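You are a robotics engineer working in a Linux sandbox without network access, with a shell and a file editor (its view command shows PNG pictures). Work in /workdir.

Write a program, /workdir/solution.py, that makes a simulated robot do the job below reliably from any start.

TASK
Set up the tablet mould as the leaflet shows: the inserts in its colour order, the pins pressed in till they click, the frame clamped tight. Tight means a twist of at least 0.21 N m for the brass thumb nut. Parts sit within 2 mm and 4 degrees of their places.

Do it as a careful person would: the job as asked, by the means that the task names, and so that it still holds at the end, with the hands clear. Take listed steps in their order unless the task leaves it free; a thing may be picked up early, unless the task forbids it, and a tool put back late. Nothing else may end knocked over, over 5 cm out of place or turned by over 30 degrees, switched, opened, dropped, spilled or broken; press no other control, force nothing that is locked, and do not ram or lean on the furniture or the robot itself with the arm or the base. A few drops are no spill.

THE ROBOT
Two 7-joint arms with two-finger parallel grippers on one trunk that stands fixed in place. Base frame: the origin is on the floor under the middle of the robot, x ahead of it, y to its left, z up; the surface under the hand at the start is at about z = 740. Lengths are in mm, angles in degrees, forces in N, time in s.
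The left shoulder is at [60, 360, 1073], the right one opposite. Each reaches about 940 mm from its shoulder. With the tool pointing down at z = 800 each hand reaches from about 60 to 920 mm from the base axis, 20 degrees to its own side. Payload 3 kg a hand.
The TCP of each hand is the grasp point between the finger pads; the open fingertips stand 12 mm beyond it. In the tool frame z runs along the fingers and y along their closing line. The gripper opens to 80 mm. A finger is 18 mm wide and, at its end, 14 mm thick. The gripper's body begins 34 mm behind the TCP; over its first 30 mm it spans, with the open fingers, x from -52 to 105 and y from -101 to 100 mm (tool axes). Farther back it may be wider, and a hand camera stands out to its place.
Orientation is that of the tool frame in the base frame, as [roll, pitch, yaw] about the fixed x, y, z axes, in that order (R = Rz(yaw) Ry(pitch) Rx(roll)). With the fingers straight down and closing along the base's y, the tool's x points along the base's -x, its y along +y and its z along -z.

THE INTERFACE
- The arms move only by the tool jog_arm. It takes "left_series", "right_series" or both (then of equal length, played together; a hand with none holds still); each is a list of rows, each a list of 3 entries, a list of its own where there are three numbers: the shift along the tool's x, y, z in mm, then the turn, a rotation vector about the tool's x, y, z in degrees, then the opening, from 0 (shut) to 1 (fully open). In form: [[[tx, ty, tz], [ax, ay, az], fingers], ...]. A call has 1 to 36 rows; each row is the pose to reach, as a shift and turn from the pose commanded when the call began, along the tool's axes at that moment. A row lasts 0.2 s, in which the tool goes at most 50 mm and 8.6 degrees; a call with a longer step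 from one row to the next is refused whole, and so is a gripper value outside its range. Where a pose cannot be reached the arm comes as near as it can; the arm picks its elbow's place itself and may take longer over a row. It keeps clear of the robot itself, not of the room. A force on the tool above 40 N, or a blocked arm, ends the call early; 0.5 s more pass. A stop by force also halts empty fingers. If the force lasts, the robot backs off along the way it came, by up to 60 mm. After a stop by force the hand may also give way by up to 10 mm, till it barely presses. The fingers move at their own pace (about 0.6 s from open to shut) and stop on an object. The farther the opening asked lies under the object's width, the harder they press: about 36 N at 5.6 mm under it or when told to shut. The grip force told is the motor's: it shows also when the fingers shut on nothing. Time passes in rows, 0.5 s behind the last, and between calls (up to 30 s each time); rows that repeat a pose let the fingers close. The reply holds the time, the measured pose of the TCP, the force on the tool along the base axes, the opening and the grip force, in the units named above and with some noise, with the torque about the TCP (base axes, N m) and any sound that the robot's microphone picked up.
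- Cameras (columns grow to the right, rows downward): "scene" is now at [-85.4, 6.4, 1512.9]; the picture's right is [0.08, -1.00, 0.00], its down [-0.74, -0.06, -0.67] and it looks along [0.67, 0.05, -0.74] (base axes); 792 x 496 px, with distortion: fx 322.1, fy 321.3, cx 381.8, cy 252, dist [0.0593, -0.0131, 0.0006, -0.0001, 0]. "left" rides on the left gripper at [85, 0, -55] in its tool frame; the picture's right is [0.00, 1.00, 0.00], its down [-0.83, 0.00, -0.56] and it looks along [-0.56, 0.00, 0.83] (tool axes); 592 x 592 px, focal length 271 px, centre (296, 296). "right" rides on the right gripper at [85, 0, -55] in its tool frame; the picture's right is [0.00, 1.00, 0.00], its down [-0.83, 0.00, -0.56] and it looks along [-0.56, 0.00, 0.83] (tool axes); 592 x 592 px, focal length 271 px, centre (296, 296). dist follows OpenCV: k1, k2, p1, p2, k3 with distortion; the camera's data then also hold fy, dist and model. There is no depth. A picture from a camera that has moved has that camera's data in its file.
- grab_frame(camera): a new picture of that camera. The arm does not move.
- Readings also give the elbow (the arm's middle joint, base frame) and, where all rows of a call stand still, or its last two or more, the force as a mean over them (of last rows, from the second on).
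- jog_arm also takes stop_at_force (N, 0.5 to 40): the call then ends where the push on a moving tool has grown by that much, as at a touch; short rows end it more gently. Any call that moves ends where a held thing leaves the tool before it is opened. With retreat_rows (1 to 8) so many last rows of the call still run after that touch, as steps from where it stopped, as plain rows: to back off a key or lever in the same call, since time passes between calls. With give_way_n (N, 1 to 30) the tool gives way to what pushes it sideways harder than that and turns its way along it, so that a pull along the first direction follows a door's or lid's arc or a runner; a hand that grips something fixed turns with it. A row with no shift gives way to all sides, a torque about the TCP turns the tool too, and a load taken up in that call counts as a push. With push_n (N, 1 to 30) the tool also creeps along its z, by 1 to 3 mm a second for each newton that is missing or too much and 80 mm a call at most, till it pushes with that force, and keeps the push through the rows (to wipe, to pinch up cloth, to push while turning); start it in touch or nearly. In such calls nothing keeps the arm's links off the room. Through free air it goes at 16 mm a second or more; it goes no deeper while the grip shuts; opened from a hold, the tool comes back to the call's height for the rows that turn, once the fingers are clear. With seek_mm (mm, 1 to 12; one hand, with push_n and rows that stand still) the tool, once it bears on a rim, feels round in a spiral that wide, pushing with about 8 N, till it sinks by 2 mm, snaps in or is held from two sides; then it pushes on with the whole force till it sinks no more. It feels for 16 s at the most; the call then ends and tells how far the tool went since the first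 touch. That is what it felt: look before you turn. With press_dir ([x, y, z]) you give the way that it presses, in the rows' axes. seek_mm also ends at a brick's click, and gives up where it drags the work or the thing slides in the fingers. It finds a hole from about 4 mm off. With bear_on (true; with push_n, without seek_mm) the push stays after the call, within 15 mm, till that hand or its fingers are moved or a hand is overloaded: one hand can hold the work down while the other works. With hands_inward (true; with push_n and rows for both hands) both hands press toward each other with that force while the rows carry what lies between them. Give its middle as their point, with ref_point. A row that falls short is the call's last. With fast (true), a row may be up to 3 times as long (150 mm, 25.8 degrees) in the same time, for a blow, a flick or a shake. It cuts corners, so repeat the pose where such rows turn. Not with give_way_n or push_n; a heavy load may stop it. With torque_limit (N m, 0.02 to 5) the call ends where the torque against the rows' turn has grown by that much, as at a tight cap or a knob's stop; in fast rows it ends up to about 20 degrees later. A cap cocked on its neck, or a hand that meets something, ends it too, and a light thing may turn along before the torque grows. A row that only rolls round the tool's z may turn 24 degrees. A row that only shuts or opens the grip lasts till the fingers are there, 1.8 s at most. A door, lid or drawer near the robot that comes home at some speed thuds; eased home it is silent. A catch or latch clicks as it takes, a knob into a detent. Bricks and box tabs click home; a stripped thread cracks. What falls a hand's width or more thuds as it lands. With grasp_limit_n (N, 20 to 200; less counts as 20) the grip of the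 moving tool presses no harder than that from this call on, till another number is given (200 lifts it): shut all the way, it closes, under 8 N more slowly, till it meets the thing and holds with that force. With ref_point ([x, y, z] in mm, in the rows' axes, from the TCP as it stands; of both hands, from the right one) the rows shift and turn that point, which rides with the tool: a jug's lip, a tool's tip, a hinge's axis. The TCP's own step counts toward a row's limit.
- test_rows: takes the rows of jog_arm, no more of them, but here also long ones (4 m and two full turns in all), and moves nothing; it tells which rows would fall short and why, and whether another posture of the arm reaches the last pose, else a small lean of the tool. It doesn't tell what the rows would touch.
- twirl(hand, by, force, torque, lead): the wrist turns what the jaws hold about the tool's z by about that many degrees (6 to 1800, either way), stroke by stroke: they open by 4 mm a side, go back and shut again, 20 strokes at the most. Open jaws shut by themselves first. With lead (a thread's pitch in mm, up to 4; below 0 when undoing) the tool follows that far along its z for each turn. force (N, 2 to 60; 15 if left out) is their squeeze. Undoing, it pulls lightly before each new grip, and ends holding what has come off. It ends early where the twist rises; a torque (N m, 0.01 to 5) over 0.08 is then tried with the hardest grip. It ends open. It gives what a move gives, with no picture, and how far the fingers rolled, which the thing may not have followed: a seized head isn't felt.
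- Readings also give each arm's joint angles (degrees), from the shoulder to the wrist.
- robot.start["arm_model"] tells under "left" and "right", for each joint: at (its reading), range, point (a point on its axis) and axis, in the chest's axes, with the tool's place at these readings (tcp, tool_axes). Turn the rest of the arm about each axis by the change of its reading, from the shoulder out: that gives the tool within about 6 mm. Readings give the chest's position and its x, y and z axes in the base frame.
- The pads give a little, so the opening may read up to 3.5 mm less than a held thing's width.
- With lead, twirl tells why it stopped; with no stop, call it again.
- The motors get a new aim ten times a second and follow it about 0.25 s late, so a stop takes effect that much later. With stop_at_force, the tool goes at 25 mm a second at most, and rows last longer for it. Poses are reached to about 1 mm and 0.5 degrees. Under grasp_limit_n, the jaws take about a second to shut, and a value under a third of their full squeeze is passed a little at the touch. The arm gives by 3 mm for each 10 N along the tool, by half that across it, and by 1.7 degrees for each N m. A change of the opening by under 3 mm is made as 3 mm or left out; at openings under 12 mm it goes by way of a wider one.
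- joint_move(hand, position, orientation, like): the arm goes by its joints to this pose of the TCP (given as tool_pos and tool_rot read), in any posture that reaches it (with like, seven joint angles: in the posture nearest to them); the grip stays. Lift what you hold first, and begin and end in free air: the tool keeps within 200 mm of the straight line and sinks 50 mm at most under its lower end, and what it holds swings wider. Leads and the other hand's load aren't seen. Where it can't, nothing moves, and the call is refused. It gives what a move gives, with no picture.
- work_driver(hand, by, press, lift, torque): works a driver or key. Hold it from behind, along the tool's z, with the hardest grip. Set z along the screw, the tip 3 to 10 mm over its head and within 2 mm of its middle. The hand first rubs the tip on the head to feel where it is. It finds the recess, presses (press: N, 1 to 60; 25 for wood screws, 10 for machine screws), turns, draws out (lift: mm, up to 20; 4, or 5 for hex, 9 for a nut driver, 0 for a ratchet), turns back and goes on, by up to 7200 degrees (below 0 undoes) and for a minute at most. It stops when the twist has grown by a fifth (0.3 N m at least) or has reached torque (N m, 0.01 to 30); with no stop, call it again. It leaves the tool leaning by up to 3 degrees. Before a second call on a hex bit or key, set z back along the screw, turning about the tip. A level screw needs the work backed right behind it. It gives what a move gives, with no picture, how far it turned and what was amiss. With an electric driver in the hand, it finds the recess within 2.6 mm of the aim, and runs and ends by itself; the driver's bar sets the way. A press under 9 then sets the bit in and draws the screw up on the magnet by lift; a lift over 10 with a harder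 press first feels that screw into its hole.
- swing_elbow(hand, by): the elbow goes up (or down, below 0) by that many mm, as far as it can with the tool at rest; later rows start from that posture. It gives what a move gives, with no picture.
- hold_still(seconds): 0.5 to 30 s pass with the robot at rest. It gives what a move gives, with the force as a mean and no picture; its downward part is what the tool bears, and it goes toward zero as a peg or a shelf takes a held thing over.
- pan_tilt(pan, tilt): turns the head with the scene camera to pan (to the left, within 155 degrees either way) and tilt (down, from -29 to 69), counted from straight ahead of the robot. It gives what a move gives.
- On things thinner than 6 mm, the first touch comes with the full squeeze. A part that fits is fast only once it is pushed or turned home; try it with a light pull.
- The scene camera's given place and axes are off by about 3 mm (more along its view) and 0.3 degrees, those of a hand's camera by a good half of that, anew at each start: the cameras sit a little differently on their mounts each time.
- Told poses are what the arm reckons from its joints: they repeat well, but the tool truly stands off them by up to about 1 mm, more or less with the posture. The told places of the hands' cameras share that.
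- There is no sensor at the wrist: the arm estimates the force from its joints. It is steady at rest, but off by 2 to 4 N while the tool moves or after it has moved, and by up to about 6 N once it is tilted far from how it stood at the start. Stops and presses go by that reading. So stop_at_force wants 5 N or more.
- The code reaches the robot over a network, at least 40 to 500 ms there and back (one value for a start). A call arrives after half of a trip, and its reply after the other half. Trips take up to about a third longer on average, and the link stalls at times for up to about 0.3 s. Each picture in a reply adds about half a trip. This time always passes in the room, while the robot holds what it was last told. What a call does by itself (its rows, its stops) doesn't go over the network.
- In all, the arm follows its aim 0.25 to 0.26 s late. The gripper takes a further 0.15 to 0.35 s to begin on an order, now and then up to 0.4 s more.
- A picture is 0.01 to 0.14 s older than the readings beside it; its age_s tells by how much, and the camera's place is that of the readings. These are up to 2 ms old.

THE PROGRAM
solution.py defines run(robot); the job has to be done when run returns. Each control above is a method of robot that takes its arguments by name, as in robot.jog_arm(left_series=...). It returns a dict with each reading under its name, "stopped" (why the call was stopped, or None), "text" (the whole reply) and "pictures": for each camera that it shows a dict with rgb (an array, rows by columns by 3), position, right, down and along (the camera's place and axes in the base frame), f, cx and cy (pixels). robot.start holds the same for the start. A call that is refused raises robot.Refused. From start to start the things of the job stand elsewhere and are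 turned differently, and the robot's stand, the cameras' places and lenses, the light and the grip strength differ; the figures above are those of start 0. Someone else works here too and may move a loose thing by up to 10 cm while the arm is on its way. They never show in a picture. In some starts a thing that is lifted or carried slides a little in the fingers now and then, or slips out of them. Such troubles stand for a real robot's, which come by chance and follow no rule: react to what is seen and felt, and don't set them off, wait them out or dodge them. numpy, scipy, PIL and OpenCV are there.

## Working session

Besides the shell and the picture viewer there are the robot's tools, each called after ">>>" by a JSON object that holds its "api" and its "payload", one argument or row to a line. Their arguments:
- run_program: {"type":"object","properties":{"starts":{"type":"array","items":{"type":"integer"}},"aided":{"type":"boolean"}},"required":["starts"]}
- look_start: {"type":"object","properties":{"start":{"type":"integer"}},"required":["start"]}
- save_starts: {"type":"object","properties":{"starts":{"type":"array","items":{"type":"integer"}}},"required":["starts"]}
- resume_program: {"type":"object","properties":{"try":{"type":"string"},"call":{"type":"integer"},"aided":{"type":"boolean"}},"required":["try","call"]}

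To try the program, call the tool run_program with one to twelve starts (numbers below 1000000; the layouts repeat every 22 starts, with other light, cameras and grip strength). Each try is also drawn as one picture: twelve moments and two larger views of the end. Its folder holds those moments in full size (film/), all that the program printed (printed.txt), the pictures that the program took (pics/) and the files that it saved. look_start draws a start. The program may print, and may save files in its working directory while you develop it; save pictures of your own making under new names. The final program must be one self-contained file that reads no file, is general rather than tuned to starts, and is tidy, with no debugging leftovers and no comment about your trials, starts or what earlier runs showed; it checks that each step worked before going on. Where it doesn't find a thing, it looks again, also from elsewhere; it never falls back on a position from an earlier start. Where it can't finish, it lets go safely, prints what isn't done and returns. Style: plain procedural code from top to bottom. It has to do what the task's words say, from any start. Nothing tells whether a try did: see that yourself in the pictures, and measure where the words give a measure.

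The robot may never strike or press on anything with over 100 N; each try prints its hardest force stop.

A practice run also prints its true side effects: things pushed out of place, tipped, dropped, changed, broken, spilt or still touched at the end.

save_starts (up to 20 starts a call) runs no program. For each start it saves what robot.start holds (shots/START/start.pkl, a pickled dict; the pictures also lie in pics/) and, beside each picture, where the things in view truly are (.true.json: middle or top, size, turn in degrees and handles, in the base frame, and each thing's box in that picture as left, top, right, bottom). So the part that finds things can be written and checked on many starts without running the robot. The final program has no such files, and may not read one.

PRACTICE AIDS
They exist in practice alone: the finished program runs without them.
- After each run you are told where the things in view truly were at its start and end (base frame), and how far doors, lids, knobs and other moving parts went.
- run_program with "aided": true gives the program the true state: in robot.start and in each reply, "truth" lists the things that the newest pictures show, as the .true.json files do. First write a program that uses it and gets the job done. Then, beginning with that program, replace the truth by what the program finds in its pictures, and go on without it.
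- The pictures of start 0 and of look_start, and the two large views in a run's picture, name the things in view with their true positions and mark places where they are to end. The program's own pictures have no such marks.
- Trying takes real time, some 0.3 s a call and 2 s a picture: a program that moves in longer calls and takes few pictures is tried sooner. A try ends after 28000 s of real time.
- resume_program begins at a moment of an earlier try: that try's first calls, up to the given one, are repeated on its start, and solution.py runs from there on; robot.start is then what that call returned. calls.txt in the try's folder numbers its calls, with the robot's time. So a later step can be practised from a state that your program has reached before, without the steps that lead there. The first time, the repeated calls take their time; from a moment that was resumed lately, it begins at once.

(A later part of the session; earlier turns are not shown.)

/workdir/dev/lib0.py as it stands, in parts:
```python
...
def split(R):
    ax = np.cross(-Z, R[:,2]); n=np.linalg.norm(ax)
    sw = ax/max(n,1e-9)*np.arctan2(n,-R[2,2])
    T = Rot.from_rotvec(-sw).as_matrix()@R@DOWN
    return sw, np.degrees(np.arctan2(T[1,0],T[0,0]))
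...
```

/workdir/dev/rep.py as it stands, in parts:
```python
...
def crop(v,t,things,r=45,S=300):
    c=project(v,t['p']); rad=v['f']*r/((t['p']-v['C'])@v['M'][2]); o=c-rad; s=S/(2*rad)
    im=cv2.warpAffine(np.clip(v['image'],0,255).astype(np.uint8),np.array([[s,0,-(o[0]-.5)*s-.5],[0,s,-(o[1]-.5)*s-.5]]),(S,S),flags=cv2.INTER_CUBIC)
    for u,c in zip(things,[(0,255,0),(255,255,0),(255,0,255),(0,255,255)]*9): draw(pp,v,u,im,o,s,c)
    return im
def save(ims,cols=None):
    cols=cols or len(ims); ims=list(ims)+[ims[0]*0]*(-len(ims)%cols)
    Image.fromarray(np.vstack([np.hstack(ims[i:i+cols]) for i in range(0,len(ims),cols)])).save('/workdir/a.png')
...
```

>>> {"api": "run_program", "payload": {
  "starts": [121,122,123,124,125,126,127,128,129,130,131]
}}

```text
start 121: the program ran to its end; ended at 1281 s after 498 calls; force stops 0; side effects: none; picture: runs/028_start121/film.png
truly, at the start (base frame, mm): aluminium mould carrier middle [700.0, 136.0, 767.0], turned -91.0 degrees; arched mould insert middle [695.0, 420.0, 749.0], turned -97.0 degrees; pointed mould insert middle [559.0, 436.0, 749.0], turned 82.0 degrees; oval mould insert middle [783.0, 374.0, 749.0], turned -178.0 degrees; oblong mould insert middle [810.0, 497.0, 749.0], turned -24.0 degrees; clamp frame middle [554.0, 173.0, 745.0], turned 79.0 degrees; core pin middle [683.0, -215.0, 746.0], turned 92.0 degrees; core pin middle [604.0, -7.0, 746.0], turned -157.0 degrees; core pin middle [803.0, -149.0, 746.0], turned -64.0 degrees; core pin middle [610.0, -189.0, 746.0], turned 102.0 degrees; brass thumb nut middle [665.0, -118.0, 748.0], turned -152.0 degrees; brass thumb nut middle [792.0, -211.0, 748.0], turned 92.0 degrees; pin block middle [570.0, -135.0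, 750.0], turned -90.0 degrees; wax macaron middle [580.0, -295.0, 750.0], turned -90.0 degrees; wax heart middle [681.0, -300.0, 749.0], turned -78.0 degrees; pink gift box inner wall middle [650.0, -374.0, 741.0], turned to 0.0 degrees (shut 90.0, open 0.0)
truly, at the end (base frame, mm): aluminium mould carrier middle [698.0, 136.0, 767.0], turned -91.0 degrees; arched mould insert middle [701.0, 238.0, 763.0], turned -91.0 degrees; pointed mould insert middle [699.0, 170.0, 763.0], turned -92.0 degrees; oval mould insert middle [697.0, 102.0, 763.0], turned -92.0 degrees; oblong mould insert middle [696.0, 34.0, 763.0], turned -92.0 degrees; clamp frame middle [698.0, 136.0, 777.0], turned 89.0 degrees; core pin middle [717.0, 169.0, 772.0], turned -50.0 degrees; core pin middle [714.0, 33.0, 772.0], turned 80.0 degrees; core pin middle [719.0, 237.0, 772.0], turned -47.0 degrees; core pin middle [715.0, 101.0, 772.0], turned 88.0 degrees; brass thumb nut middle [702.0, 287.0, 790.0], turned 180.0 degrees; brass thumb nut middle [695.0, -15.0, 790.0], turned 70.0 degrees; pink gift box right side middle [554.0, -498.0, 741.0], turned to 0.0 degrees (shut 90.0, open 0.0); pink gift box right back ear middle [554.0, -576.0, 741.0], turned to 0.0 degrees (shut 90.0, open 0.0); pink gift box right front ear middle [554.0, -418.0, 741.0], turned to -0.0 degrees (shut 90.0, open 0.0); pink gift box right lid wing middle [564.0, -653.0, 741.0], turned to 0.0 degrees (shut 90.0, open 0.0)
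truly, parts that move: pink gift box inner wall turns from 90 (shut) to 0 (open) degrees: 0 at the start, 0 to 0 on the way, 0 at the end; pink gift box right front ear turns from 90 (shut) to 0 (open) degrees: -0 at the start, -0 to -0 on the way, -0 at the end; pink gift box right side turns from 90 (shut) to 0 (open) degrees: 0 at the start, 0 to 0 on the way, 0 at the end; pink gift box right back ear turns from 90 (shut) to 0 (open) degrees: 0 at the start, 0 to 0 on the way, 0 at the end; pink gift box right lid wing turns from 90 (shut) to 0 (open) degrees: 0 at the start, 0 to 0 on the way, 0 at the end; pink gift box left front ear turns from 90 (shut) to 0 (open) degrees: -0 at the start, -0 to -0 on the way, -0 at the end; pink gift box front wall turns from 90 (shut) to 0 (open) degrees: -0 at the start, -0 to -0 on the way, -0 at the end
Trouble: the fingers missed the red pin
The mould is set up: pink, blue, green, purple

start 122: the program ran to its end; ended at 1115 s after 484 calls; force stops 1, the hardest at 40 N; side effects: none; picture: runs/028_start122/film.png
truly, at the start (base frame, mm): aluminium mould carrier middle [625.0, 139.0, 767.0], turned -90.0 degrees; arched mould insert middle [713.0, 409.0, 749.0], turned 3.0 degrees; pointed mould insert middle [615.0, 387.0, 749.0], turned 53.0 degrees; oval mould insert middle [498.0, 435.0, 749.0], turned -162.0 degrees; oblong mould insert middle [795.0, 472.0, 749.0], turned -90.0 degrees; clamp frame middle [499.0, 164.0, 745.0], turned -89.0 degrees; core pin middle [737.0, -203.0, 746.0], turned -98.0 degrees; core pin middle [729.0, 209.0, 746.0], turned -168.0 degrees; core pin middle [612.0, -114.0, 746.0], turned -85.0 degrees; core pin middle [492.0, -228.0, 746.0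], turned 21.0 degrees; brass thumb nut middle [732.0, -55.0, 748.0], turned -86.0 degrees; brass thumb nut middle [455.0, -168.0, 748.0], turned -116.0 degrees; pin block middle [520.0, -135.0, 750.0], turned -90.0 degrees; wax heart middle [631.0, -300.0, 749.0], turned -78.0 degrees; wax macaron middle [530.0, -295.0, 750.0], turned -90.0 degrees; pink gift box inner wall middle [600.0, -374.0, 741.0], turned to 0.0 degrees (shut 90.0, open 0.0)
truly, at the end (base frame, mm): aluminium mould carrier middle [624.0, 139.0, 767.0], turned -90.0 degrees; arched mould insert middle [625.0, 241.0, 763.0], turned -90.0 degrees; pointed mould insert middle [624.0, 173.0, 763.0], turned -90.0 degrees; oval mould insert middle [624.0, 105.0, 763.0], turned -90.0 degrees; oblong mould insert middle [624.0, 37.0, 763.0], turned -90.0 degrees; clamp frame middle [623.0, 139.0, 777.0], turned -90.0 degrees; core pin middle [642.0, 173.0, 772.0], turned -72.0 degrees; core pin middle [642.0, 37.0, 772.0], turned 107.0 degrees; core pin middle [642.0, 241.0, 772.0], turned -27.0 degrees; core pin middle [642.0, 105.0, 772.0], turned 89.0 degrees; brass thumb nut middle [624.0, 290.0, 790.0], turned -97.0 degrees; brass thumb nut middle [624.0, -12.0, 790.0], turned -151.0 degrees; pink gift box right side middle [504.0, -498.0, 741.0], turned to 0.0 degrees (shut 90.0, open 0.0); pink gift box right back ear middle [504.0, -576.0, 741.0], turned to 0.0 degrees (shut 90.0, open 0.0); pink gift box right front ear middle [504.0, -418.0, 741.0], turned to -0.0 degrees (shut 90.0, open 0.0); pink gift box right lid wing middle [514.0, -653.0, 741.0], turned to 0.0 degrees (shut 90.0, open 0.0)
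truly, parts that move: pink gift box inner wall turns from 90 (shut) to 0 (open) degrees: 0 at the start, 0 to 0 on the way, 0 at the end; pink gift box right front ear turns from 90 (shut) to 0 (open) degrees: -0 at the start, -0 to -0 on the way, -0 at the end; pink gift box right side turns from 90 (shut) to 0 (open) degrees: 0 at the start, 0 to 0 on the way, 0 at the end; pink gift box right back ear turns from 90 (shut) to 0 (open) degrees: 0 at the start, 0 to 0 on the way, 0 at the end; pink gift box right lid wing turns from 90 (shut) to 0 (open) degrees: 0 at the start, 0 to 0 on the way, 0 at the end; pink gift box left front ear turns from 90 (shut) to 0 (open) degrees: -0 at the start, -0 to -0 on the way, -0 at the end
The mould is set up: pink, blue, green, purple

start 123: the program ran to its end; ended at 1364 s after 601 calls; force stops 1, the hardest at 40 N; side effects: none; picture: runs/028_start123/film.png
truly, at the start (base frame, mm): aluminium mould carrier middle [809.0, 148.0, 767.0], turned -90.0 degrees; arched mould insert middle [774.0, 378.0, 749.0], turned -156.0 degrees; pointed mould insert middle [661.0, 485.0, 749.0], turned 126.0 degrees; oval mould insert middle [638.0, 377.0, 749.0], turned 22.0 degrees; oblong mould insert middle [771.0, 476.0, 749.0], turned -92.0 degrees; clamp frame middle [689.0, 141.0, 745.0], turned -90.0 degrees; core pin middle [732.0, -166.0, 746.0], turned -84.0 degrees; core pin middle [728.0, -244.0, 746.0], turned 124.0 degrees; core pin middle [608.0, 89.0, 746.0], turned 116.0 degrees; core pin middle [766.0, -91.0, 746.0], turned 158.0 degrees; brass thumb nut middle [902.0, -117.0, 748.0], turned -97.0 degrees; brass thumb nut middle [834.0, -168.0, 748.0], turned 160.0 degrees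; pin block middle [670.0, -135.0, 750.0], turned -90.0 degrees; wax macaron middle [680.0, -295.0, 750.0], turned -90.0 degrees; wax heart middle [781.0, -300.0, 749.0], turned -78.0 degrees; pink gift box inner wall middle [750.0, -374.0, 741.0], turned to 0.0 degrees (shut 90.0, open 0.0)
truly, at the end (base frame, mm): aluminium mould carrier middle [784.0, 146.0, 767.0], turned -98.0 degrees; arched mould insert middle [799.0, 247.0, 763.0], turned -98.0 degrees; pointed mould insert middle [789.0, 180.0, 763.0], turned -98.0 degrees; oval mould insert middle [779.0, 113.0, 763.0], turned -98.0 degrees; oblong mould insert middle [770.0, 45.0, 763.0], turned -98.0 degrees; clamp frame middle [783.0, 146.0, 777.0], turned -98.0 degrees; core pin middle [816.0, 244.0, 772.0], turned -50.0 degrees; core pin middle [807.0, 177.0, 772.0], turned -79.0 degrees; core pin middle [787.0, 42.0, 772.0], turned 30.0 degrees; core pin middle [797.0, 110.0, 772.0], turned -74.0 degrees; brass thumb nut middle [763.0, -3.0, 790.0], turned 149.0 degrees; brass thumb nut middle [806.0, 295.0, 790.0], turned 143.0 degrees; pink gift box right side middle [654.0, -498.0, 741.0], turned to 0.0 degrees (shut 90.0, open 0.0); pink gift box right back ear middle [654.0, -576.0, 741.0], turned to 0.0 degrees (shut 90.0, open 0.0); pink gift box right front ear middle [654.0, -419.0, 741.0], turned to -0.0 degrees (shut 90.0, open 0.0); pink gift box right lid wing middle [664.0, -653.0, 741.0], turned to 0.0 degrees (shut 90.0, open 0.0)
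truly, parts that move: pink gift box inner wall turns from 90 (shut) to 0 (open) degrees: 0 at the start, 0 to 0 on the way, 0 at the end; pink gift box right front ear turns from 90 (shut) to 0 (open) degrees: -0 at the start, -0 to -0 on the way, -0 at the end; pink gift box right side turns from 90 (shut) to 0 (open) degrees: 0 at the start, 0 to 0 on the way, 0 at the end; pink gift box right back ear turns from 90 (shut) to 0 (open) degrees: 0 at the start, 0 to 0 on the way, 0 at the end; pink gift box right lid wing turns from 90 (shut) to 0 (open) degrees: 0 at the start, 0 to 0 on the way, 0 at the end
Trouble: the left hand was stopped: stopped in row 10 (left hand): the held thing left the tool; the commanded pose is now the measured one
The mould is set up: pink, blue, green, purple

start 124: the program ran to its end; ended at 1571 s after 548 calls; force stops 0; side effects: none; picture: runs/028_start124/film.png
truly, at the start (base frame, mm): aluminium mould carrier middle [692.0, 136.0, 767.0], turned -90.0 degrees; arched mould insert middle [582.0, 458.0, 749.0], turned -132.0 degrees; pointed mould insert middle [477.0, 438.0, 749.0], turned 78.0 degrees; oval mould insert middle [543.0, 306.0, 749.0], turned -177.0 degrees; oblong mould insert middle [712.0, 405.0, 749.0], turned -141.0 degrees; clamp frame middle [494.0, 83.0, 745.0], turned -90.0 degrees; core pin middle [589.0, 3.0, 746.0], turned 146.0 degrees; core pin middle [752.0, -133.0, 746.0], turned -76.0 degrees; core pin middle [600.0, -201.0, 746.0], turned -163.0 degrees; core pin middle [453.0, -232.0, 746.0], turned -80.0 degrees; brass thumb nut middle [681.0, -204.0, 748.0], turned -7.0 degrees; brass thumb nut middle [626.0, -85.0, 748.0], turned 40.0 degrees; pin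 block middle [520.0, -185.0, 750.0], turned -90.0 degrees; wax macaron middle [530.0, -345.0, 750.0], turned -90.0 degrees; wax heart middle [631.0, -350.0, 749.0], turned -78.0 degrees; pink gift box inner wall middle [600.0, -424.0, 741.0], turned to 0.0 degrees (shut 90.0, open 0.0)
truly, at the end (base frame, mm): aluminium mould carrier middle [689.0, 135.0, 767.0], turned -90.0 degrees; arched mould insert middle [689.0, 237.0, 763.0], turned -90.0 degrees; pointed mould insert middle [689.0, 169.0, 763.0], turned -90.0 degrees; oval mould insert middle [689.0, 101.0, 763.0], turned -90.0 degrees; oblong mould insert middle [689.0, 33.0, 763.0], turned -90.0 degrees; clamp frame middle [688.0, 134.0, 777.0], turned -90.0 degrees; core pin middle [707.0, 237.0, 772.0], turned -36.0 degrees; core pin middle [707.0, 101.0, 772.0], turned -50.0 degrees; core pin middle [707.0, 169.0, 772.0], turned -71.0 degrees; core pin middle [707.0, 33.0, 772.0], turned 163.0 degrees; brass thumb nut middle [689.0, -16.0, 790.0], turned -26.0 degrees; brass thumb nut middle [689.0, 286.0, 790.0], turned 23.0 degrees; pink gift box right front ear middle [504.0, -468.0, 741.0], turned to -0.0 degrees (shut 90.0, open 0.0); pink gift box right side middle [504.0, -548.0, 741.0], turned to 0.0 degrees (shut 90.0, open 0.0); pink gift box right back ear middle [504.0, -626.0, 741.0], turned to 0.0 degrees (shut 90.0, open 0.0); wax macaron middle [530.0, -345.0, 750.0], turned -90.0 degrees
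truly, parts that move: pink gift box inner wall turns from 90 (shut) to 0 (open) degrees: 0 at the start, 0 to 0 on the way, 0 at the end; pink gift box right front ear turns from 90 (shut) to 0 (open) degrees: -0 at the start, -0 to -0 on the way, -0 at the end; pink gift box wall top turns from 90 (shut) to 0 (open) degrees: -0 at the start, -0 to -0 on the way, -0 at the end; pink gift box right side turns from 90 (shut) to 0 (open) degrees: 0 at the start, 0 to 0 on the way, 0 at the end; pink gift box right back ear turns from 90 (shut) to 0 (open) degrees: 0 at the start, 0 to 0 on the way, 0 at the end
Trouble: the red pin does not reach its place as it is held
The mould is set up: pink, blue, green, purple

start 125: the program ran to its end; ended at 1407 s after 581 calls; force stops 0; side effects: none; picture: runs/028_start125/film.png
truly, at the start (base frame, mm): aluminium mould carrier middle [788.0, 33.0, 767.0], turned 93.0 degrees; arched mould insert middle [803.0, 292.0, 749.0], turned 76.0 degrees; pointed mould insert middle [630.0, 498.0, 749.0], turned 167.0 degrees; oval mould insert middle [666.0, 325.0, 749.0], turned -48.0 degrees; oblong mould insert middle [799.0, 407.0, 749.0], turned -61.0 degrees; clamp frame middle [639.0, 78.0, 745.0], turned -91.0 degrees; core pin middle [720.0, -177.0, 746.0], turned -114.0 degrees; core pin middle [684.0, -39.0, 754.0], turned 17.0 degrees; core pin middle [698.0, 120.0, 746.0], turned 21.0 degrees; core pin middle [552.0, -70.0, 746.0], turned 128.0 degrees; brass thumb nut middle [690.0, -230.0, 748.0], turned -1.0 degrees; brass thumb nut middle [852.0, -178.0, 748.0], turned 27.0 degrees; pin block middle [620.0, -185.0, 750.0], turned -90.0 degrees; wax macaron middle [630.0, -345.0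, 750.0], turned -90.0 degrees; wax heart middle [731.0, -350.0, 749.0], turned -78.0 degrees; pink gift box inner wall middle [700.0, -424.0, 741.0], turned to 0.0 degrees (shut 90.0, open 0.0)
truly, at the end (base frame, mm): aluminium mould carrier middle [786.0, 33.0, 767.0], turned 93.0 degrees; arched mould insert middle [792.0, -69.0, 763.0], turned 93.0 degrees; pointed mould insert middle [788.0, -1.0, 763.0], turned 93.0 degrees; oval mould insert middle [784.0, 66.0, 763.0], turned 93.0 degrees; oblong mould insert middle [781.0, 134.0, 763.0], turned 93.0 degrees; clamp frame middle [786.0, 33.0, 777.0], turned 93.0 degrees; core pin middle [766.0, 66.0, 772.0], turned -55.0 degrees; core pin middle [763.0, 134.0, 772.0], turned -51.0 degrees; core pin middle [774.0, -70.0, 772.0], turned -81.0 degrees; core pin middle [770.0, -2.0, 772.0], turned -46.0 degrees; brass thumb nut middle [778.0, 184.0, 790.0], turned 8.0 degrees; brass thumb nut middle [794.0, -118.0, 790.0], turned -23.0 degrees; pink gift box right front ear middle [604.0, -468.0, 741.0], turned to -0.0 degrees (shut 90.0, open 0.0); pink gift box right side middle [604.0, -548.0, 741.0], turned to 0.0 degrees (shut 90.0, open 0.0); pink gift box right back ear middle [604.0, -626.0, 741.0], turned to 0.0 degrees (shut 90.0, open 0.0); wax macaron middle [630.0, -345.0, 750.0], turned -90.0 degrees
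truly, parts that move: pink gift box inner wall turns from 90 (shut) to 0 (open) degrees: 0 at the start, 0 to 0 on the way, 0 at the end; pink gift box right front ear turns from 90 (shut) to 0 (open) degrees: -0 at the start, -0 to -0 on the way, -0 at the end; pink gift box right side turns from 90 (shut) to 0 (open) degrees: 0 at the start, 0 to 0 on the way, 0 at the end; pink gift box right back ear turns from 90 (shut) to 0 (open) degrees: 0 at the start, 0 to 0 on the way, 0 at the end
Trouble: the left hand was stopped: stopped in row 4 (left hand): the held thing left the tool; the commanded pose is now the measured one
The mould is set up: pink, blue, green, purple

start 126: the program ran to its end; ended at 1229 s after 506 calls; force stops 0; side effects: none; picture: runs/028_start126/film.png
truly, at the start (base frame, mm): aluminium mould carrier middle [640.0, 45.0, 767.0], turned -90.0 degrees; arched mould insert middle [775.0, 358.0, 749.0], turned -61.0 degrees; pointed mould insert middle [576.0, 360.0, 749.0], turned -97.0 degrees; oval mould insert middle [503.0, 274.0, 749.0], turned -62.0 degrees; oblong mould insert middle [604.0, 506.0, 749.0], turned -71.0 degrees; clamp frame middle [515.0, 49.0, 745.0], turned -88.0 degrees; core pin middle [592.0, -260.0, 746.0], turned -24.0 degrees; core pin middle [533.0, 95.0, 751.0], turned 77.0 degrees; core pin middle [466.0, 38.0, 753.0], turned -138.0 degrees; core pin middle [460.0, -155.0, 746.0], turned -105.0 degrees; brass thumb nut middle [738.0, 95.0, 748.0], turned 46.0 degrees; brass thumb nut middle [471.0, -362.0, 748.0], turned -26.0 degrees; pin block middle [520.0, -235.0, 750.0], turned -90.0 degrees; wax heart middle [631.0, -400.0, 749.0], turned -78.0 degrees; wax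 macaron middle [530.0, -395.0, 750.0], turned -90.0 degrees; pink gift box inner wall middle [600.0, -474.0, 741.0], turned to 0.0 degrees (shut 90.0, open 0.0)
truly, at the end (base frame, mm): aluminium mould carrier middle [636.0, 44.0, 767.0], turned -89.0 degrees; arched mould insert middle [634.0, 146.0, 763.0], turned -89.0 degrees; pointed mould insert middle [635.0, 78.0, 763.0], turned -90.0 degrees; oval mould insert middle [636.0, 10.0, 763.0], turned -89.0 degrees; oblong mould insert middle [637.0, -58.0, 763.0], turned -89.0 degrees; clamp frame middle [635.0, 43.0, 777.0], turned -89.0 degrees; core pin middle [654.0, 10.0, 772.0], turned -27.0 degrees; core pin middle [652.0, 146.0, 772.0], turned 131.0 degrees; core pin middle [655.0, -58.0, 772.0], turned -80.0 degrees; core pin middle [653.0, 78.0, 772.0], turned -48.0 degrees; brass thumb nut middle [634.0, 195.0, 790.0], turned -41.0 degrees; brass thumb nut middle [638.0, -107.0, 790.0], turned -48.0 degrees; pink gift box right front ear middle [504.0, -518.0, 741.0], turned to -0.0 degrees (shut 90.0, open 0.0); pink gift box right side middle [504.0, -598.0, 741.0], turned to 0.0 degrees (shut 90.0, open 0.0); wax macaron middle [530.0, -395.0, 750.0], turned -90.0 degrees; pink gift box wall top middle [600.0, -497.0, 741.0], turned to -0.0 degrees (shut 90.0, open 0.0)
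truly, parts that move: pink gift box inner wall turns from 90 (shut) to 0 (open) degrees: 0 at the start, 0 to 0 on the way, 0 at the end; pink gift box right front ear turns from 90 (shut) to 0 (open) degrees: -0 at the start, -0 to -0 on the way, -0 at the end; pink gift box right side turns from 90 (shut) to 0 (open) degrees: 0 at the start, 0 to 0 on the way, 0 at the end; pink gift box wall top turns from 90 (shut) to 0 (open) degrees: -0 at the start, -0 to -0 on the way, -0 at the end
The mould is set up: pink, blue, green, purple

start 127: the program ran to its end; ended at 1268 s after 529 calls; force stops 0; side effects: none; picture: runs/028_start127/film.png
truly, at the start (base frame, mm): aluminium mould carrier middle [640.0, 45.0, 767.0], turned -90.0 degrees; arched mould insert middle [512.0, 323.0, 749.0], turned -80.0 degrees; pointed mould insert middle [698.0, 298.0, 749.0], turned -157.0 degrees; oval mould insert middle [682.0, 406.0, 749.0], turned -38.0 degrees; oblong mould insert middle [573.0, 432.0, 749.0], turned 156.0 degrees; clamp frame middle [522.0, 80.0, 745.0], turned -92.0 degrees; core pin middle [653.0, -219.0, 746.0], turned -116.0 degrees; core pin middle [588.0, -311.0, 746.0], turned -170.0 degrees; core pin middle [457.0, -8.0, 746.0], turned -161.0 degrees; core pin middle [721.0, -90.0, 746.0], turned 171.0 degrees; brass thumb nut middle [709.0, -170.0, 748.0], turned 14.0 degrees; brass thumb nut middle [826.0, -257.0, 748.0], turned 124.0 degrees; pin block middle [520.0, -235.0, 750.0], turned -90.0 degrees; wax macaron middle [530.0, -395.0, 750.0], turned -90.0 degrees; wax heart middle [631.0, -400.0, 749.0], turned -78.0 degrees; tablet mould leaflet middle [879.0, 120.0, 873.0], turned -88.0 degrees
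truly, at the end (base frame, mm): aluminium mould carrier middle [638.0, 45.0, 767.0], turned -90.0 degrees; arched mould insert middle [637.0, 147.0, 763.0], turned -90.0 degrees; pointed mould insert middle [638.0, 79.0, 763.0], turned -89.0 degrees; oval mould insert middle [638.0, 12.0, 763.0], turned -90.0 degrees; oblong mould insert middle [639.0, -57.0, 763.0], turned -90.0 degrees; clamp frame middle [637.0, 45.0, 777.0], turned -90.0 degrees; core pin middle [656.0, 79.0, 772.0], turned -49.0 degrees; core pin middle [657.0, 11.0, 772.0], turned -25.0 degrees; core pin middle [657.0, -57.0, 772.0], turned 58.0 degrees; core pin middle [655.0, 147.0, 772.0], turned -26.0 degrees; brass thumb nut middle [637.0, 196.0, 790.0], turned 1.0 degrees; brass thumb nut middle [640.0, -106.0, 790.0], turned 101.0 degrees; pink gift box right front ear middle [504.0, -518.0, 741.0], turned to -0.0 degrees (shut 90.0, open 0.0); pink gift box right side middle [504.0, -598.0, 741.0], turned to 0.0 degrees (shut 90.0, open 0.0); wax macaron middle [530.0, -395.0, 750.0], turned -90.0 degrees; pink gift box wall top middle [600.0, -497.0, 741.0], turned to -0.0 degrees (shut 90.0, open 0.0)
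truly, parts that move: pink gift box inner wall turns from 90 (shut) to 0 (open) degrees: 0 at the start, 0 to 0 on the way, 0 at the end; pink gift box right front ear turns from 90 (shut) to 0 (open) degrees: -0 at the start, -0 to -0 on the way, -0 at the end; pink gift box right side turns from 90 (shut) to 0 (open) degrees: 0 at the start, 0 to 0 on the way, 0 at the end; pink gift box wall top turns from 90 (shut) to 0 (open) degrees: -0 at the start, -0 to -0 on the way, -0 at the end; pink gift box left front ear turns from 90 (shut) to 0 (open) degrees: -0 at the start, -0 to -0 on the way, -0 at the end
The mould is set up: pink, blue, green, purple

start 128: the program ran to its end; ended at 1177 s after 533 calls; force stops 0; side effects: none; picture: runs/028_start128/film.png
truly, at the start (base frame, mm): aluminium mould carrier middle [778.0, 19.0, 767.0], turned -89.0 degrees; arched mould insert middle [745.0, 292.0, 749.0], turned 169.0 degrees; pointed mould insert middle [684.0, 402.0, 749.0], turned 43.0 degrees; oval mould insert middle [610.0, 281.0, 749.0], turned -85.0 degrees; oblong mould insert middle [885.0, 357.0, 749.0], turned 94.0 degrees; clamp frame middle [632.0, 55.0, 745.0], turned -94.0 degrees; core pin middle [824.0, -223.0, 746.0], turned -83.0 degrees; core pin middle [713.0, -231.0, 746.0], turned -102.0 degrees; core pin middle [687.0, -158.0, 746.0], turned 54.0 degrees; core pin middle [642.0, -51.0, 755.0], turned -81.0 degrees; brass thumb nut middle [536.0, -120.0, 748.0], turned 168.0 degrees; brass thumb nut middle [866.0, -294.0, 748.0], turned 10.0 degrees; pin block middle [620.0, -235.0, 750.0], turned -90.0 degrees; wax macaron middle [630.0, -395.0, 750.0], turned -90.0 degrees; wax heart middle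 [731.0, -400.0, 749.0], turned -78.0 degrees; pink gift box inner wall middle [700.0, -474.0, 741.0], turned to 0.0 degrees (shut 90.0, open 0.0)
truly, at the end (base frame, mm): aluminium mould carrier middle [776.0, 19.0, 767.0], turned -89.0 degrees; arched mould insert middle [774.0, 122.0, 763.0], turned -89.0 degrees; pointed mould insert middle [776.0, 53.0, 763.0], turned -89.0 degrees; oval mould insert middle [777.0, -14.0, 763.0], turned -89.0 degrees; oblong mould insert middle [778.0, -82.0, 763.0], turned -89.0 degrees; clamp frame middle [776.0, 20.0, 777.0], turned -89.0 degrees; core pin middle [796.0, -82.0, 772.0], turned 51.0 degrees; core pin middle [795.0, -14.0, 772.0], turned -28.0 degrees; core pin middle [792.0, 122.0, 772.0], turned -58.0 degrees; core pin middle [793.0, 54.0, 772.0], turned -51.0 degrees; brass thumb nut middle [773.0, 170.0, 790.0], turned 151.0 degrees; brass thumb nut middle [779.0, -132.0, 790.0], turned 16.0 degrees; pink gift box right front ear middle [604.0, -518.0, 741.0], turned to -0.0 degrees (shut 90.0, open 0.0); pink gift box right side middle [604.0, -598.0, 741.0], turned to 0.0 degrees (shut 90.0, open 0.0); wax macaron middle [630.0, -395.0, 750.0], turned -90.0 degrees; pink gift box right back ear middle [604.0, -676.0, 741.0], turned to 0.0 degrees (shut 90.0, open 0.0)
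truly, parts that move: pink gift box inner wall turns from 90 (shut) to 0 (open) degrees: 0 at the start, 0 to 0 on the way, 0 at the end; pink gift box right front ear turns from 90 (shut) to 0 (open) degrees: -0 at the start, -0 to -0 on the way, -0 at the end; pink gift box right side turns from 90 (shut) to 0 (open) degrees: 0 at the start, 0 to 0 on the way, 0 at the end; pink gift box right back ear turns from 90 (shut) to 0 (open) degrees: 0 at the start, 0 to 0 on the way, 0 at the end; pink gift box wall top turns from 90 (shut) to 0 (open) degrees: -0 at the start, -0 to -0 on the way, -0 at the end; pink gift box left front ear turns from 90 (shut) to 0 (open) degrees: -0 at the start, -0 to -0 on the way, -0 at the end
The mould is set up: pink, blue, green, purple

start 129: the program ran to its end; ended at 1254 s after 497 calls; force stops 0; side effects: none; picture: runs/028_start129/film.png
truly, at the start (base frame, mm): aluminium mould carrier middle [640.0, 95.0, 767.0], turned -90.0 degrees; arched mould insert middle [728.0, 355.0, 749.0], turned 132.0 degrees; pointed mould insert middle [494.0, 451.0, 749.0], turned -176.0 degrees; oval mould insert middle [595.0, 389.0, 749.0], turned 106.0 degrees; oblong mould insert middle [784.0, 454.0, 749.0], turned -110.0 degrees; clamp frame middle [526.0, 100.0, 745.0], turned -91.0 degrees; core pin middle [724.0, -182.0, 746.0], turned -93.0 degrees; core pin middle [728.0, 198.0, 746.0], turned 71.0 degrees; core pin middle [653.0, -134.0, 746.0], turned 88.0 degrees; core pin middle [597.0, -236.0, 746.0], turned -118.0 degrees; brass thumb nut middle [778.0, -105.0, 748.0], turned 116.0 degrees; brass thumb nut middle [746.0, 2.0, 748.0], turned 102.0 degrees; wax heart middle [631.0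, -350.0, 749.0], turned -78.0 degrees; pin block middle [520.0, -185.0, 750.0], turned -90.0 degrees; wax macaron middle [530.0, -345.0, 750.0], turned -90.0 degrees; pink gift box inner wall middle [600.0, -424.0, 741.0], turned to 0.0 degrees (shut 90.0, open 0.0)
truly, at the end (base frame, mm): aluminium mould carrier middle [638.0, 95.0, 767.0], turned -89.0 degrees; arched mould insert middle [637.0, 197.0, 763.0], turned -89.0 degrees; pointed mould insert middle [637.0, 129.0, 763.0], turned -89.0 degrees; oval mould insert middle [638.0, 61.0, 763.0], turned -90.0 degrees; oblong mould insert middle [639.0, -7.0, 763.0], turned -90.0 degrees; clamp frame middle [637.0, 95.0, 777.0], turned -89.0 degrees; core pin middle [656.0, 61.0, 772.0], turned -29.0 degrees; core pin middle [657.0, -7.0, 772.0], turned 35.0 degrees; core pin middle [655.0, 197.0, 772.0], turned -48.0 degrees; core pin middle [655.0, 129.0, 772.0], turned -59.0 degrees; brass thumb nut middle [640.0, -56.0, 790.0], turned 87.0 degrees; brass thumb nut middle [636.0, 246.0, 790.0], turned 61.0 degrees; pink gift box right front ear middle [504.0, -468.0, 741.0], turned to -0.0 degrees (shut 90.0, open 0.0); pink gift box right side middle [504.0, -548.0, 741.0], turned to 0.0 degrees (shut 90.0, open 0.0); pink gift box right back ear middle [504.0, -626.0, 741.0], turned to 0.0 degrees (shut 90.0, open 0.0); wax macaron middle [530.0, -345.0, 750.0], turned -90.0 degrees
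truly, parts that move: pink gift box inner wall turns from 90 (shut) to 0 (open) degrees: 0 at the start, 0 to 0 on the way, 0 at the end; pink gift box right front ear turns from 90 (shut) to 0 (open) degrees: -0 at the start, -0 to -0 on the way, -0 at the end; pink gift box wall top turns from 90 (shut) to 0 (open) degrees: -0 at the start, -0 to -0 on the way, -0 at the end; pink gift box right side turns from 90 (shut) to 0 (open) degrees: 0 at the start, 0 to 0 on the way, 0 at the end; pink gift box right back ear turns from 90 (shut) to 0 (open) degrees: 0 at the start, 0 to 0 on the way, 0 at the end
Trouble: the left hand was stopped: stopped in row 6 (left hand): the held thing left the tool; the commanded pose is now the measured one
The mould is set up: pink, blue, green, purple

start 130: the program ran to its end; ended at 1292 s after 512 calls; force stops 0; side effects: none; picture: runs/028_start130/film.png
truly, at the start (base frame, mm): aluminium mould carrier middle [736.0, 137.0, 767.0], turned -93.0 degrees; arched mould insert middle [730.0, 350.0, 749.0], turned -91.0 degrees; pointed mould insert middle [835.0, 401.0, 749.0], turned 24.0 degrees; oval mould insert middle [593.0, 317.0, 749.0], turned 108.0 degrees; oblong mould insert middle [680.0, 440.0, 749.0], turned -123.0 degrees; clamp frame middle [610.0, 98.0, 745.0], turned -90.0 degrees; core pin middle [568.0, -78.0, 750.0], turned -165.0 degrees; core pin middle [674.0, -235.0, 746.0], turned 178.0 degrees; core pin middle [704.0, -88.0, 746.0], turned -138.0 degrees; core pin middle [748.0, -187.0, 746.0], turned -130.0 degrees; brass thumb nut middle [731.0, -244.0, 748.0], turned 72.0 degrees; brass thumb nut middle [570.0, -379.0, 748.0], turned 2.0 degrees; pin block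 middle [620.0, -185.0, 750.0], turned -90.0 degrees; wax macaron middle [630.0, -345.0, 750.0], turned -90.0 degrees; wax heart middle [731.0, -350.0, 749.0], turned -78.0 degrees; pink gift box inner wall middle [700.0, -424.0, 741.0], turned to 0.0 degrees (shut 90.0, open 0.0)
truly, at the end (base frame, mm): aluminium mould carrier middle [734.0, 135.0, 767.0], turned -93.0 degrees; arched mould insert middle [739.0, 237.0, 763.0], turned -92.0 degrees; pointed mould insert middle [736.0, 168.0, 763.0], turned -92.0 degrees; oval mould insert middle [733.0, 101.0, 763.0], turned -93.0 degrees; oblong mould insert middle [730.0, 33.0, 763.0], turned -93.0 degrees; clamp frame middle [733.0, 135.0, 777.0], turned -93.0 degrees; core pin middle [751.0, 100.0, 772.0], turned -45.0 degrees; core pin middle [748.0, 32.0, 772.0], turned -75.0 degrees; core pin middle [757.0, 236.0, 772.0], turned -37.0 degrees; core pin middle [754.0, 168.0, 772.0], turned -47.0 degrees; brass thumb nut middle [741.0, 286.0, 790.0], turned 88.0 degrees; brass thumb nut middle [727.0, -16.0, 790.0], turned -21.0 degrees; pink gift box right front ear middle [604.0, -468.0, 741.0], turned to -0.0 degrees (shut 90.0, open 0.0); pink gift box right side middle [604.0, -548.0, 741.0], turned to 0.0 degrees (shut 90.0, open 0.0); pink gift box right back ear middle [604.0, -626.0, 741.0], turned to 0.0 degrees (shut 90.0, open 0.0); wax macaron middle [630.0, -345.0, 750.0], turned -90.0 degrees
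truly, parts that move: pink gift box inner wall turns from 90 (shut) to 0 (open) degrees: 0 at the start, 0 to 0 on the way, 0 at the end; pink gift box right front ear turns from 90 (shut) to 0 (open) degrees: -0 at the start, -0 to -0 on the way, -0 at the end; pink gift box right side turns from 90 (shut) to 0 (open) degrees: 0 at the start, 0 to 0 on the way, 0 at the end; pink gift box right back ear turns from 90 (shut) to 0 (open) degrees: 0 at the start, 0 to 0 on the way, 0 at the end; pink gift box wall top turns from 90 (shut) to 0 (open) degrees: -0 at the start, -0 to -0 on the way, -0 at the end
The mould is set up: pink, blue, green, purple

start 131: the program ran to its end; ended at 1518 s after 573 calls; force stops 0; side effects: none; picture: runs/028_start131/film.png
truly, at the start (base frame, mm): aluminium mould carrier middle [735.0, 147.0, 767.0], turned -90.0 degrees; arched mould insert middle [735.0, 408.0, 749.0], turned -46.0 degrees; pointed mould insert middle [607.0, 504.0, 749.0], turned -83.0 degrees; oval mould insert middle [628.0, 358.0, 749.0], turned 89.0 degrees; oblong mould insert middle [886.0, 393.0, 749.0], turned 26.0 degrees; clamp frame middle [615.0, 145.0, 745.0], turned -90.0 degrees; core pin middle [607.0, 174.0, 746.0], turned 99.0 degrees; core pin middle [596.0, 119.0, 752.0], turned 23.0 degrees; core pin middle [704.0, -93.0, 746.0], turned 166.0 degrees; core pin middle [617.0, -9.0, 755.0], turned 173.0 degrees; brass thumb nut middle [767.0, -83.0, 748.0], turned 23.0 degrees; brass thumb nut middle [768.0, -194.0, 748.0], turned 106.0 degrees; pin block middle [620.0, -135.0, 750.0], turned -90.0 degrees; wax macaron middle [630.0, -295.0, 750.0], turned -90.0 degrees; wax heart middle [731.0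, -300.0, 749.0], turned -78.0 degrees; pink gift box inner wall middle [700.0, -374.0, 741.0], turned to 0.0 degrees (shut 90.0, open 0.0)
truly, at the end (base frame, mm): aluminium mould carrier middle [730.0, 145.0, 767.0], turned -91.0 degrees; arched mould insert middle [732.0, 247.0, 763.0], turned -91.0 degrees; pointed mould insert middle [731.0, 179.0, 763.0], turned -91.0 degrees; oval mould insert middle [730.0, 112.0, 763.0], turned -91.0 degrees; oblong mould insert middle [729.0, 44.0, 763.0], turned -91.0 degrees; clamp frame middle [730.0, 146.0, 777.0], turned -91.0 degrees; core pin middle [748.0, 111.0, 772.0], turned 152.0 degrees; core pin middle [747.0, 43.0, 772.0], turned 47.0 degrees; core pin middle [749.0, 179.0, 772.0], turned -72.0 degrees; core pin middle [750.0, 247.0, 772.0], turned -39.0 degrees; brass thumb nut middle [733.0, 296.0, 790.0], turned 91.0 degrees; brass thumb nut middle [728.0, -6.0, 790.0], turned 93.0 degrees; pink gift box right side middle [604.0, -498.0, 741.0], turned to 0.0 degrees (shut 90.0, open 0.0); pink gift box right back ear middle [604.0, -576.0, 741.0], turned to 0.0 degrees (shut 90.0, open 0.0); pink gift box right front ear middle [604.0, -418.0, 741.0], turned to -0.0 degrees (shut 90.0, open 0.0); pink gift box right lid wing middle [614.0, -653.0, 741.0], turned to 0.0 degrees (shut 90.0, open 0.0)
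truly, parts that move: pink gift box inner wall turns from 90 (shut) to 0 (open) degrees: 0 at the start, 0 to 0 on the way, 0 at the end; pink gift box right front ear turns from 90 (shut) to 0 (open) degrees: -0 at the start, -0 to -0 on the way, -0 at the end; pink gift box right side turns from 90 (shut) to 0 (open) degrees: 0 at the start, 0 to 0 on the way, 0 at the end; pink gift box right back ear turns from 90 (shut) to 0 (open) degrees: 0 at the start, 0 to 0 on the way, 0 at the end; pink gift box right lid wing turns from 90 (shut) to 0 (open) degrees: 0 at the start, 0 to 0 on the way, 0 at the end
The mould is set up: pink, blue, green, purple
```

```bash
cd /workdir; cmp solution.py runs/028_start131/solution.py && cmp solution.py runs/027_start110/solution.py && echo same; python3 - <<'EOF'
import glob,os
from PIL import Image
ims=[]
for s in range(122,132):
    F=sorted(glob.glob(f'/workdir/runs/028_start{s}/pics/*.png'),key=lambda f:int(os.path.basename(f).split('_')[0]))
    ims.append(Image.open(F[-1]).convert('RGB').crop((0,0,592,500)).resize((355,300)))
W=Image.new('RGB',(355*5,600))
for i,m in enumerate(ims): W.paste(m,(355*(i%5),300*(i//5)))
W.save('/workdir/a.png')
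EOF
cat runs/02[78]*/printed.txt | grep Trouble | sed 's/stopped in row.*held thing/held thing/; s/; the comm.*//; s/left\|right/a/' | sort | uniq -c
```

```text
same
      1 Trouble: something is in the way of the brass nut
      5 Trouble: the a hand was stopped: held thing left the tool
      1 Trouble: the blue insert has moved
      2 Trouble: the fingers missed the red pin
      1 Trouble: the pink insert has moved
      1 Trouble: the purple insert has moved
      1 Trouble: the red pin does not reach its place as it is held
      1 Trouble: the red pin has turned in the fingers
```

View /workdir/a.png

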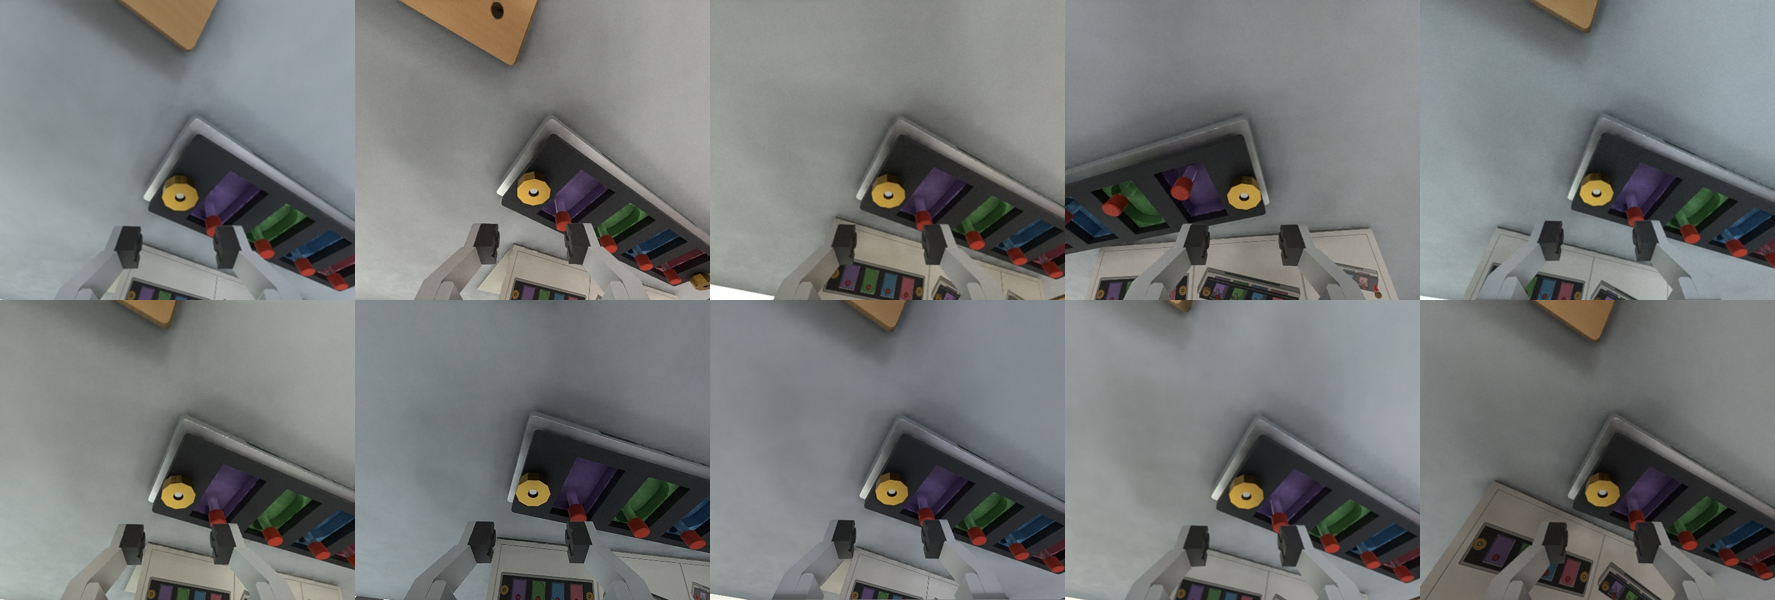

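```bash
cd /workdir && ls -l solution.py && wc -l solution.py && python3 -c "import ast;ast.parse(open('solution.py').read());print('parses')" && grep -nE "open\(|imwrite|\.save\(|truth|pickle" solution.py | head
```

```text
-rw-r--r-- 1 agent agent 87648 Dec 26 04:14 solution.py
2022 solution.py
parses
```

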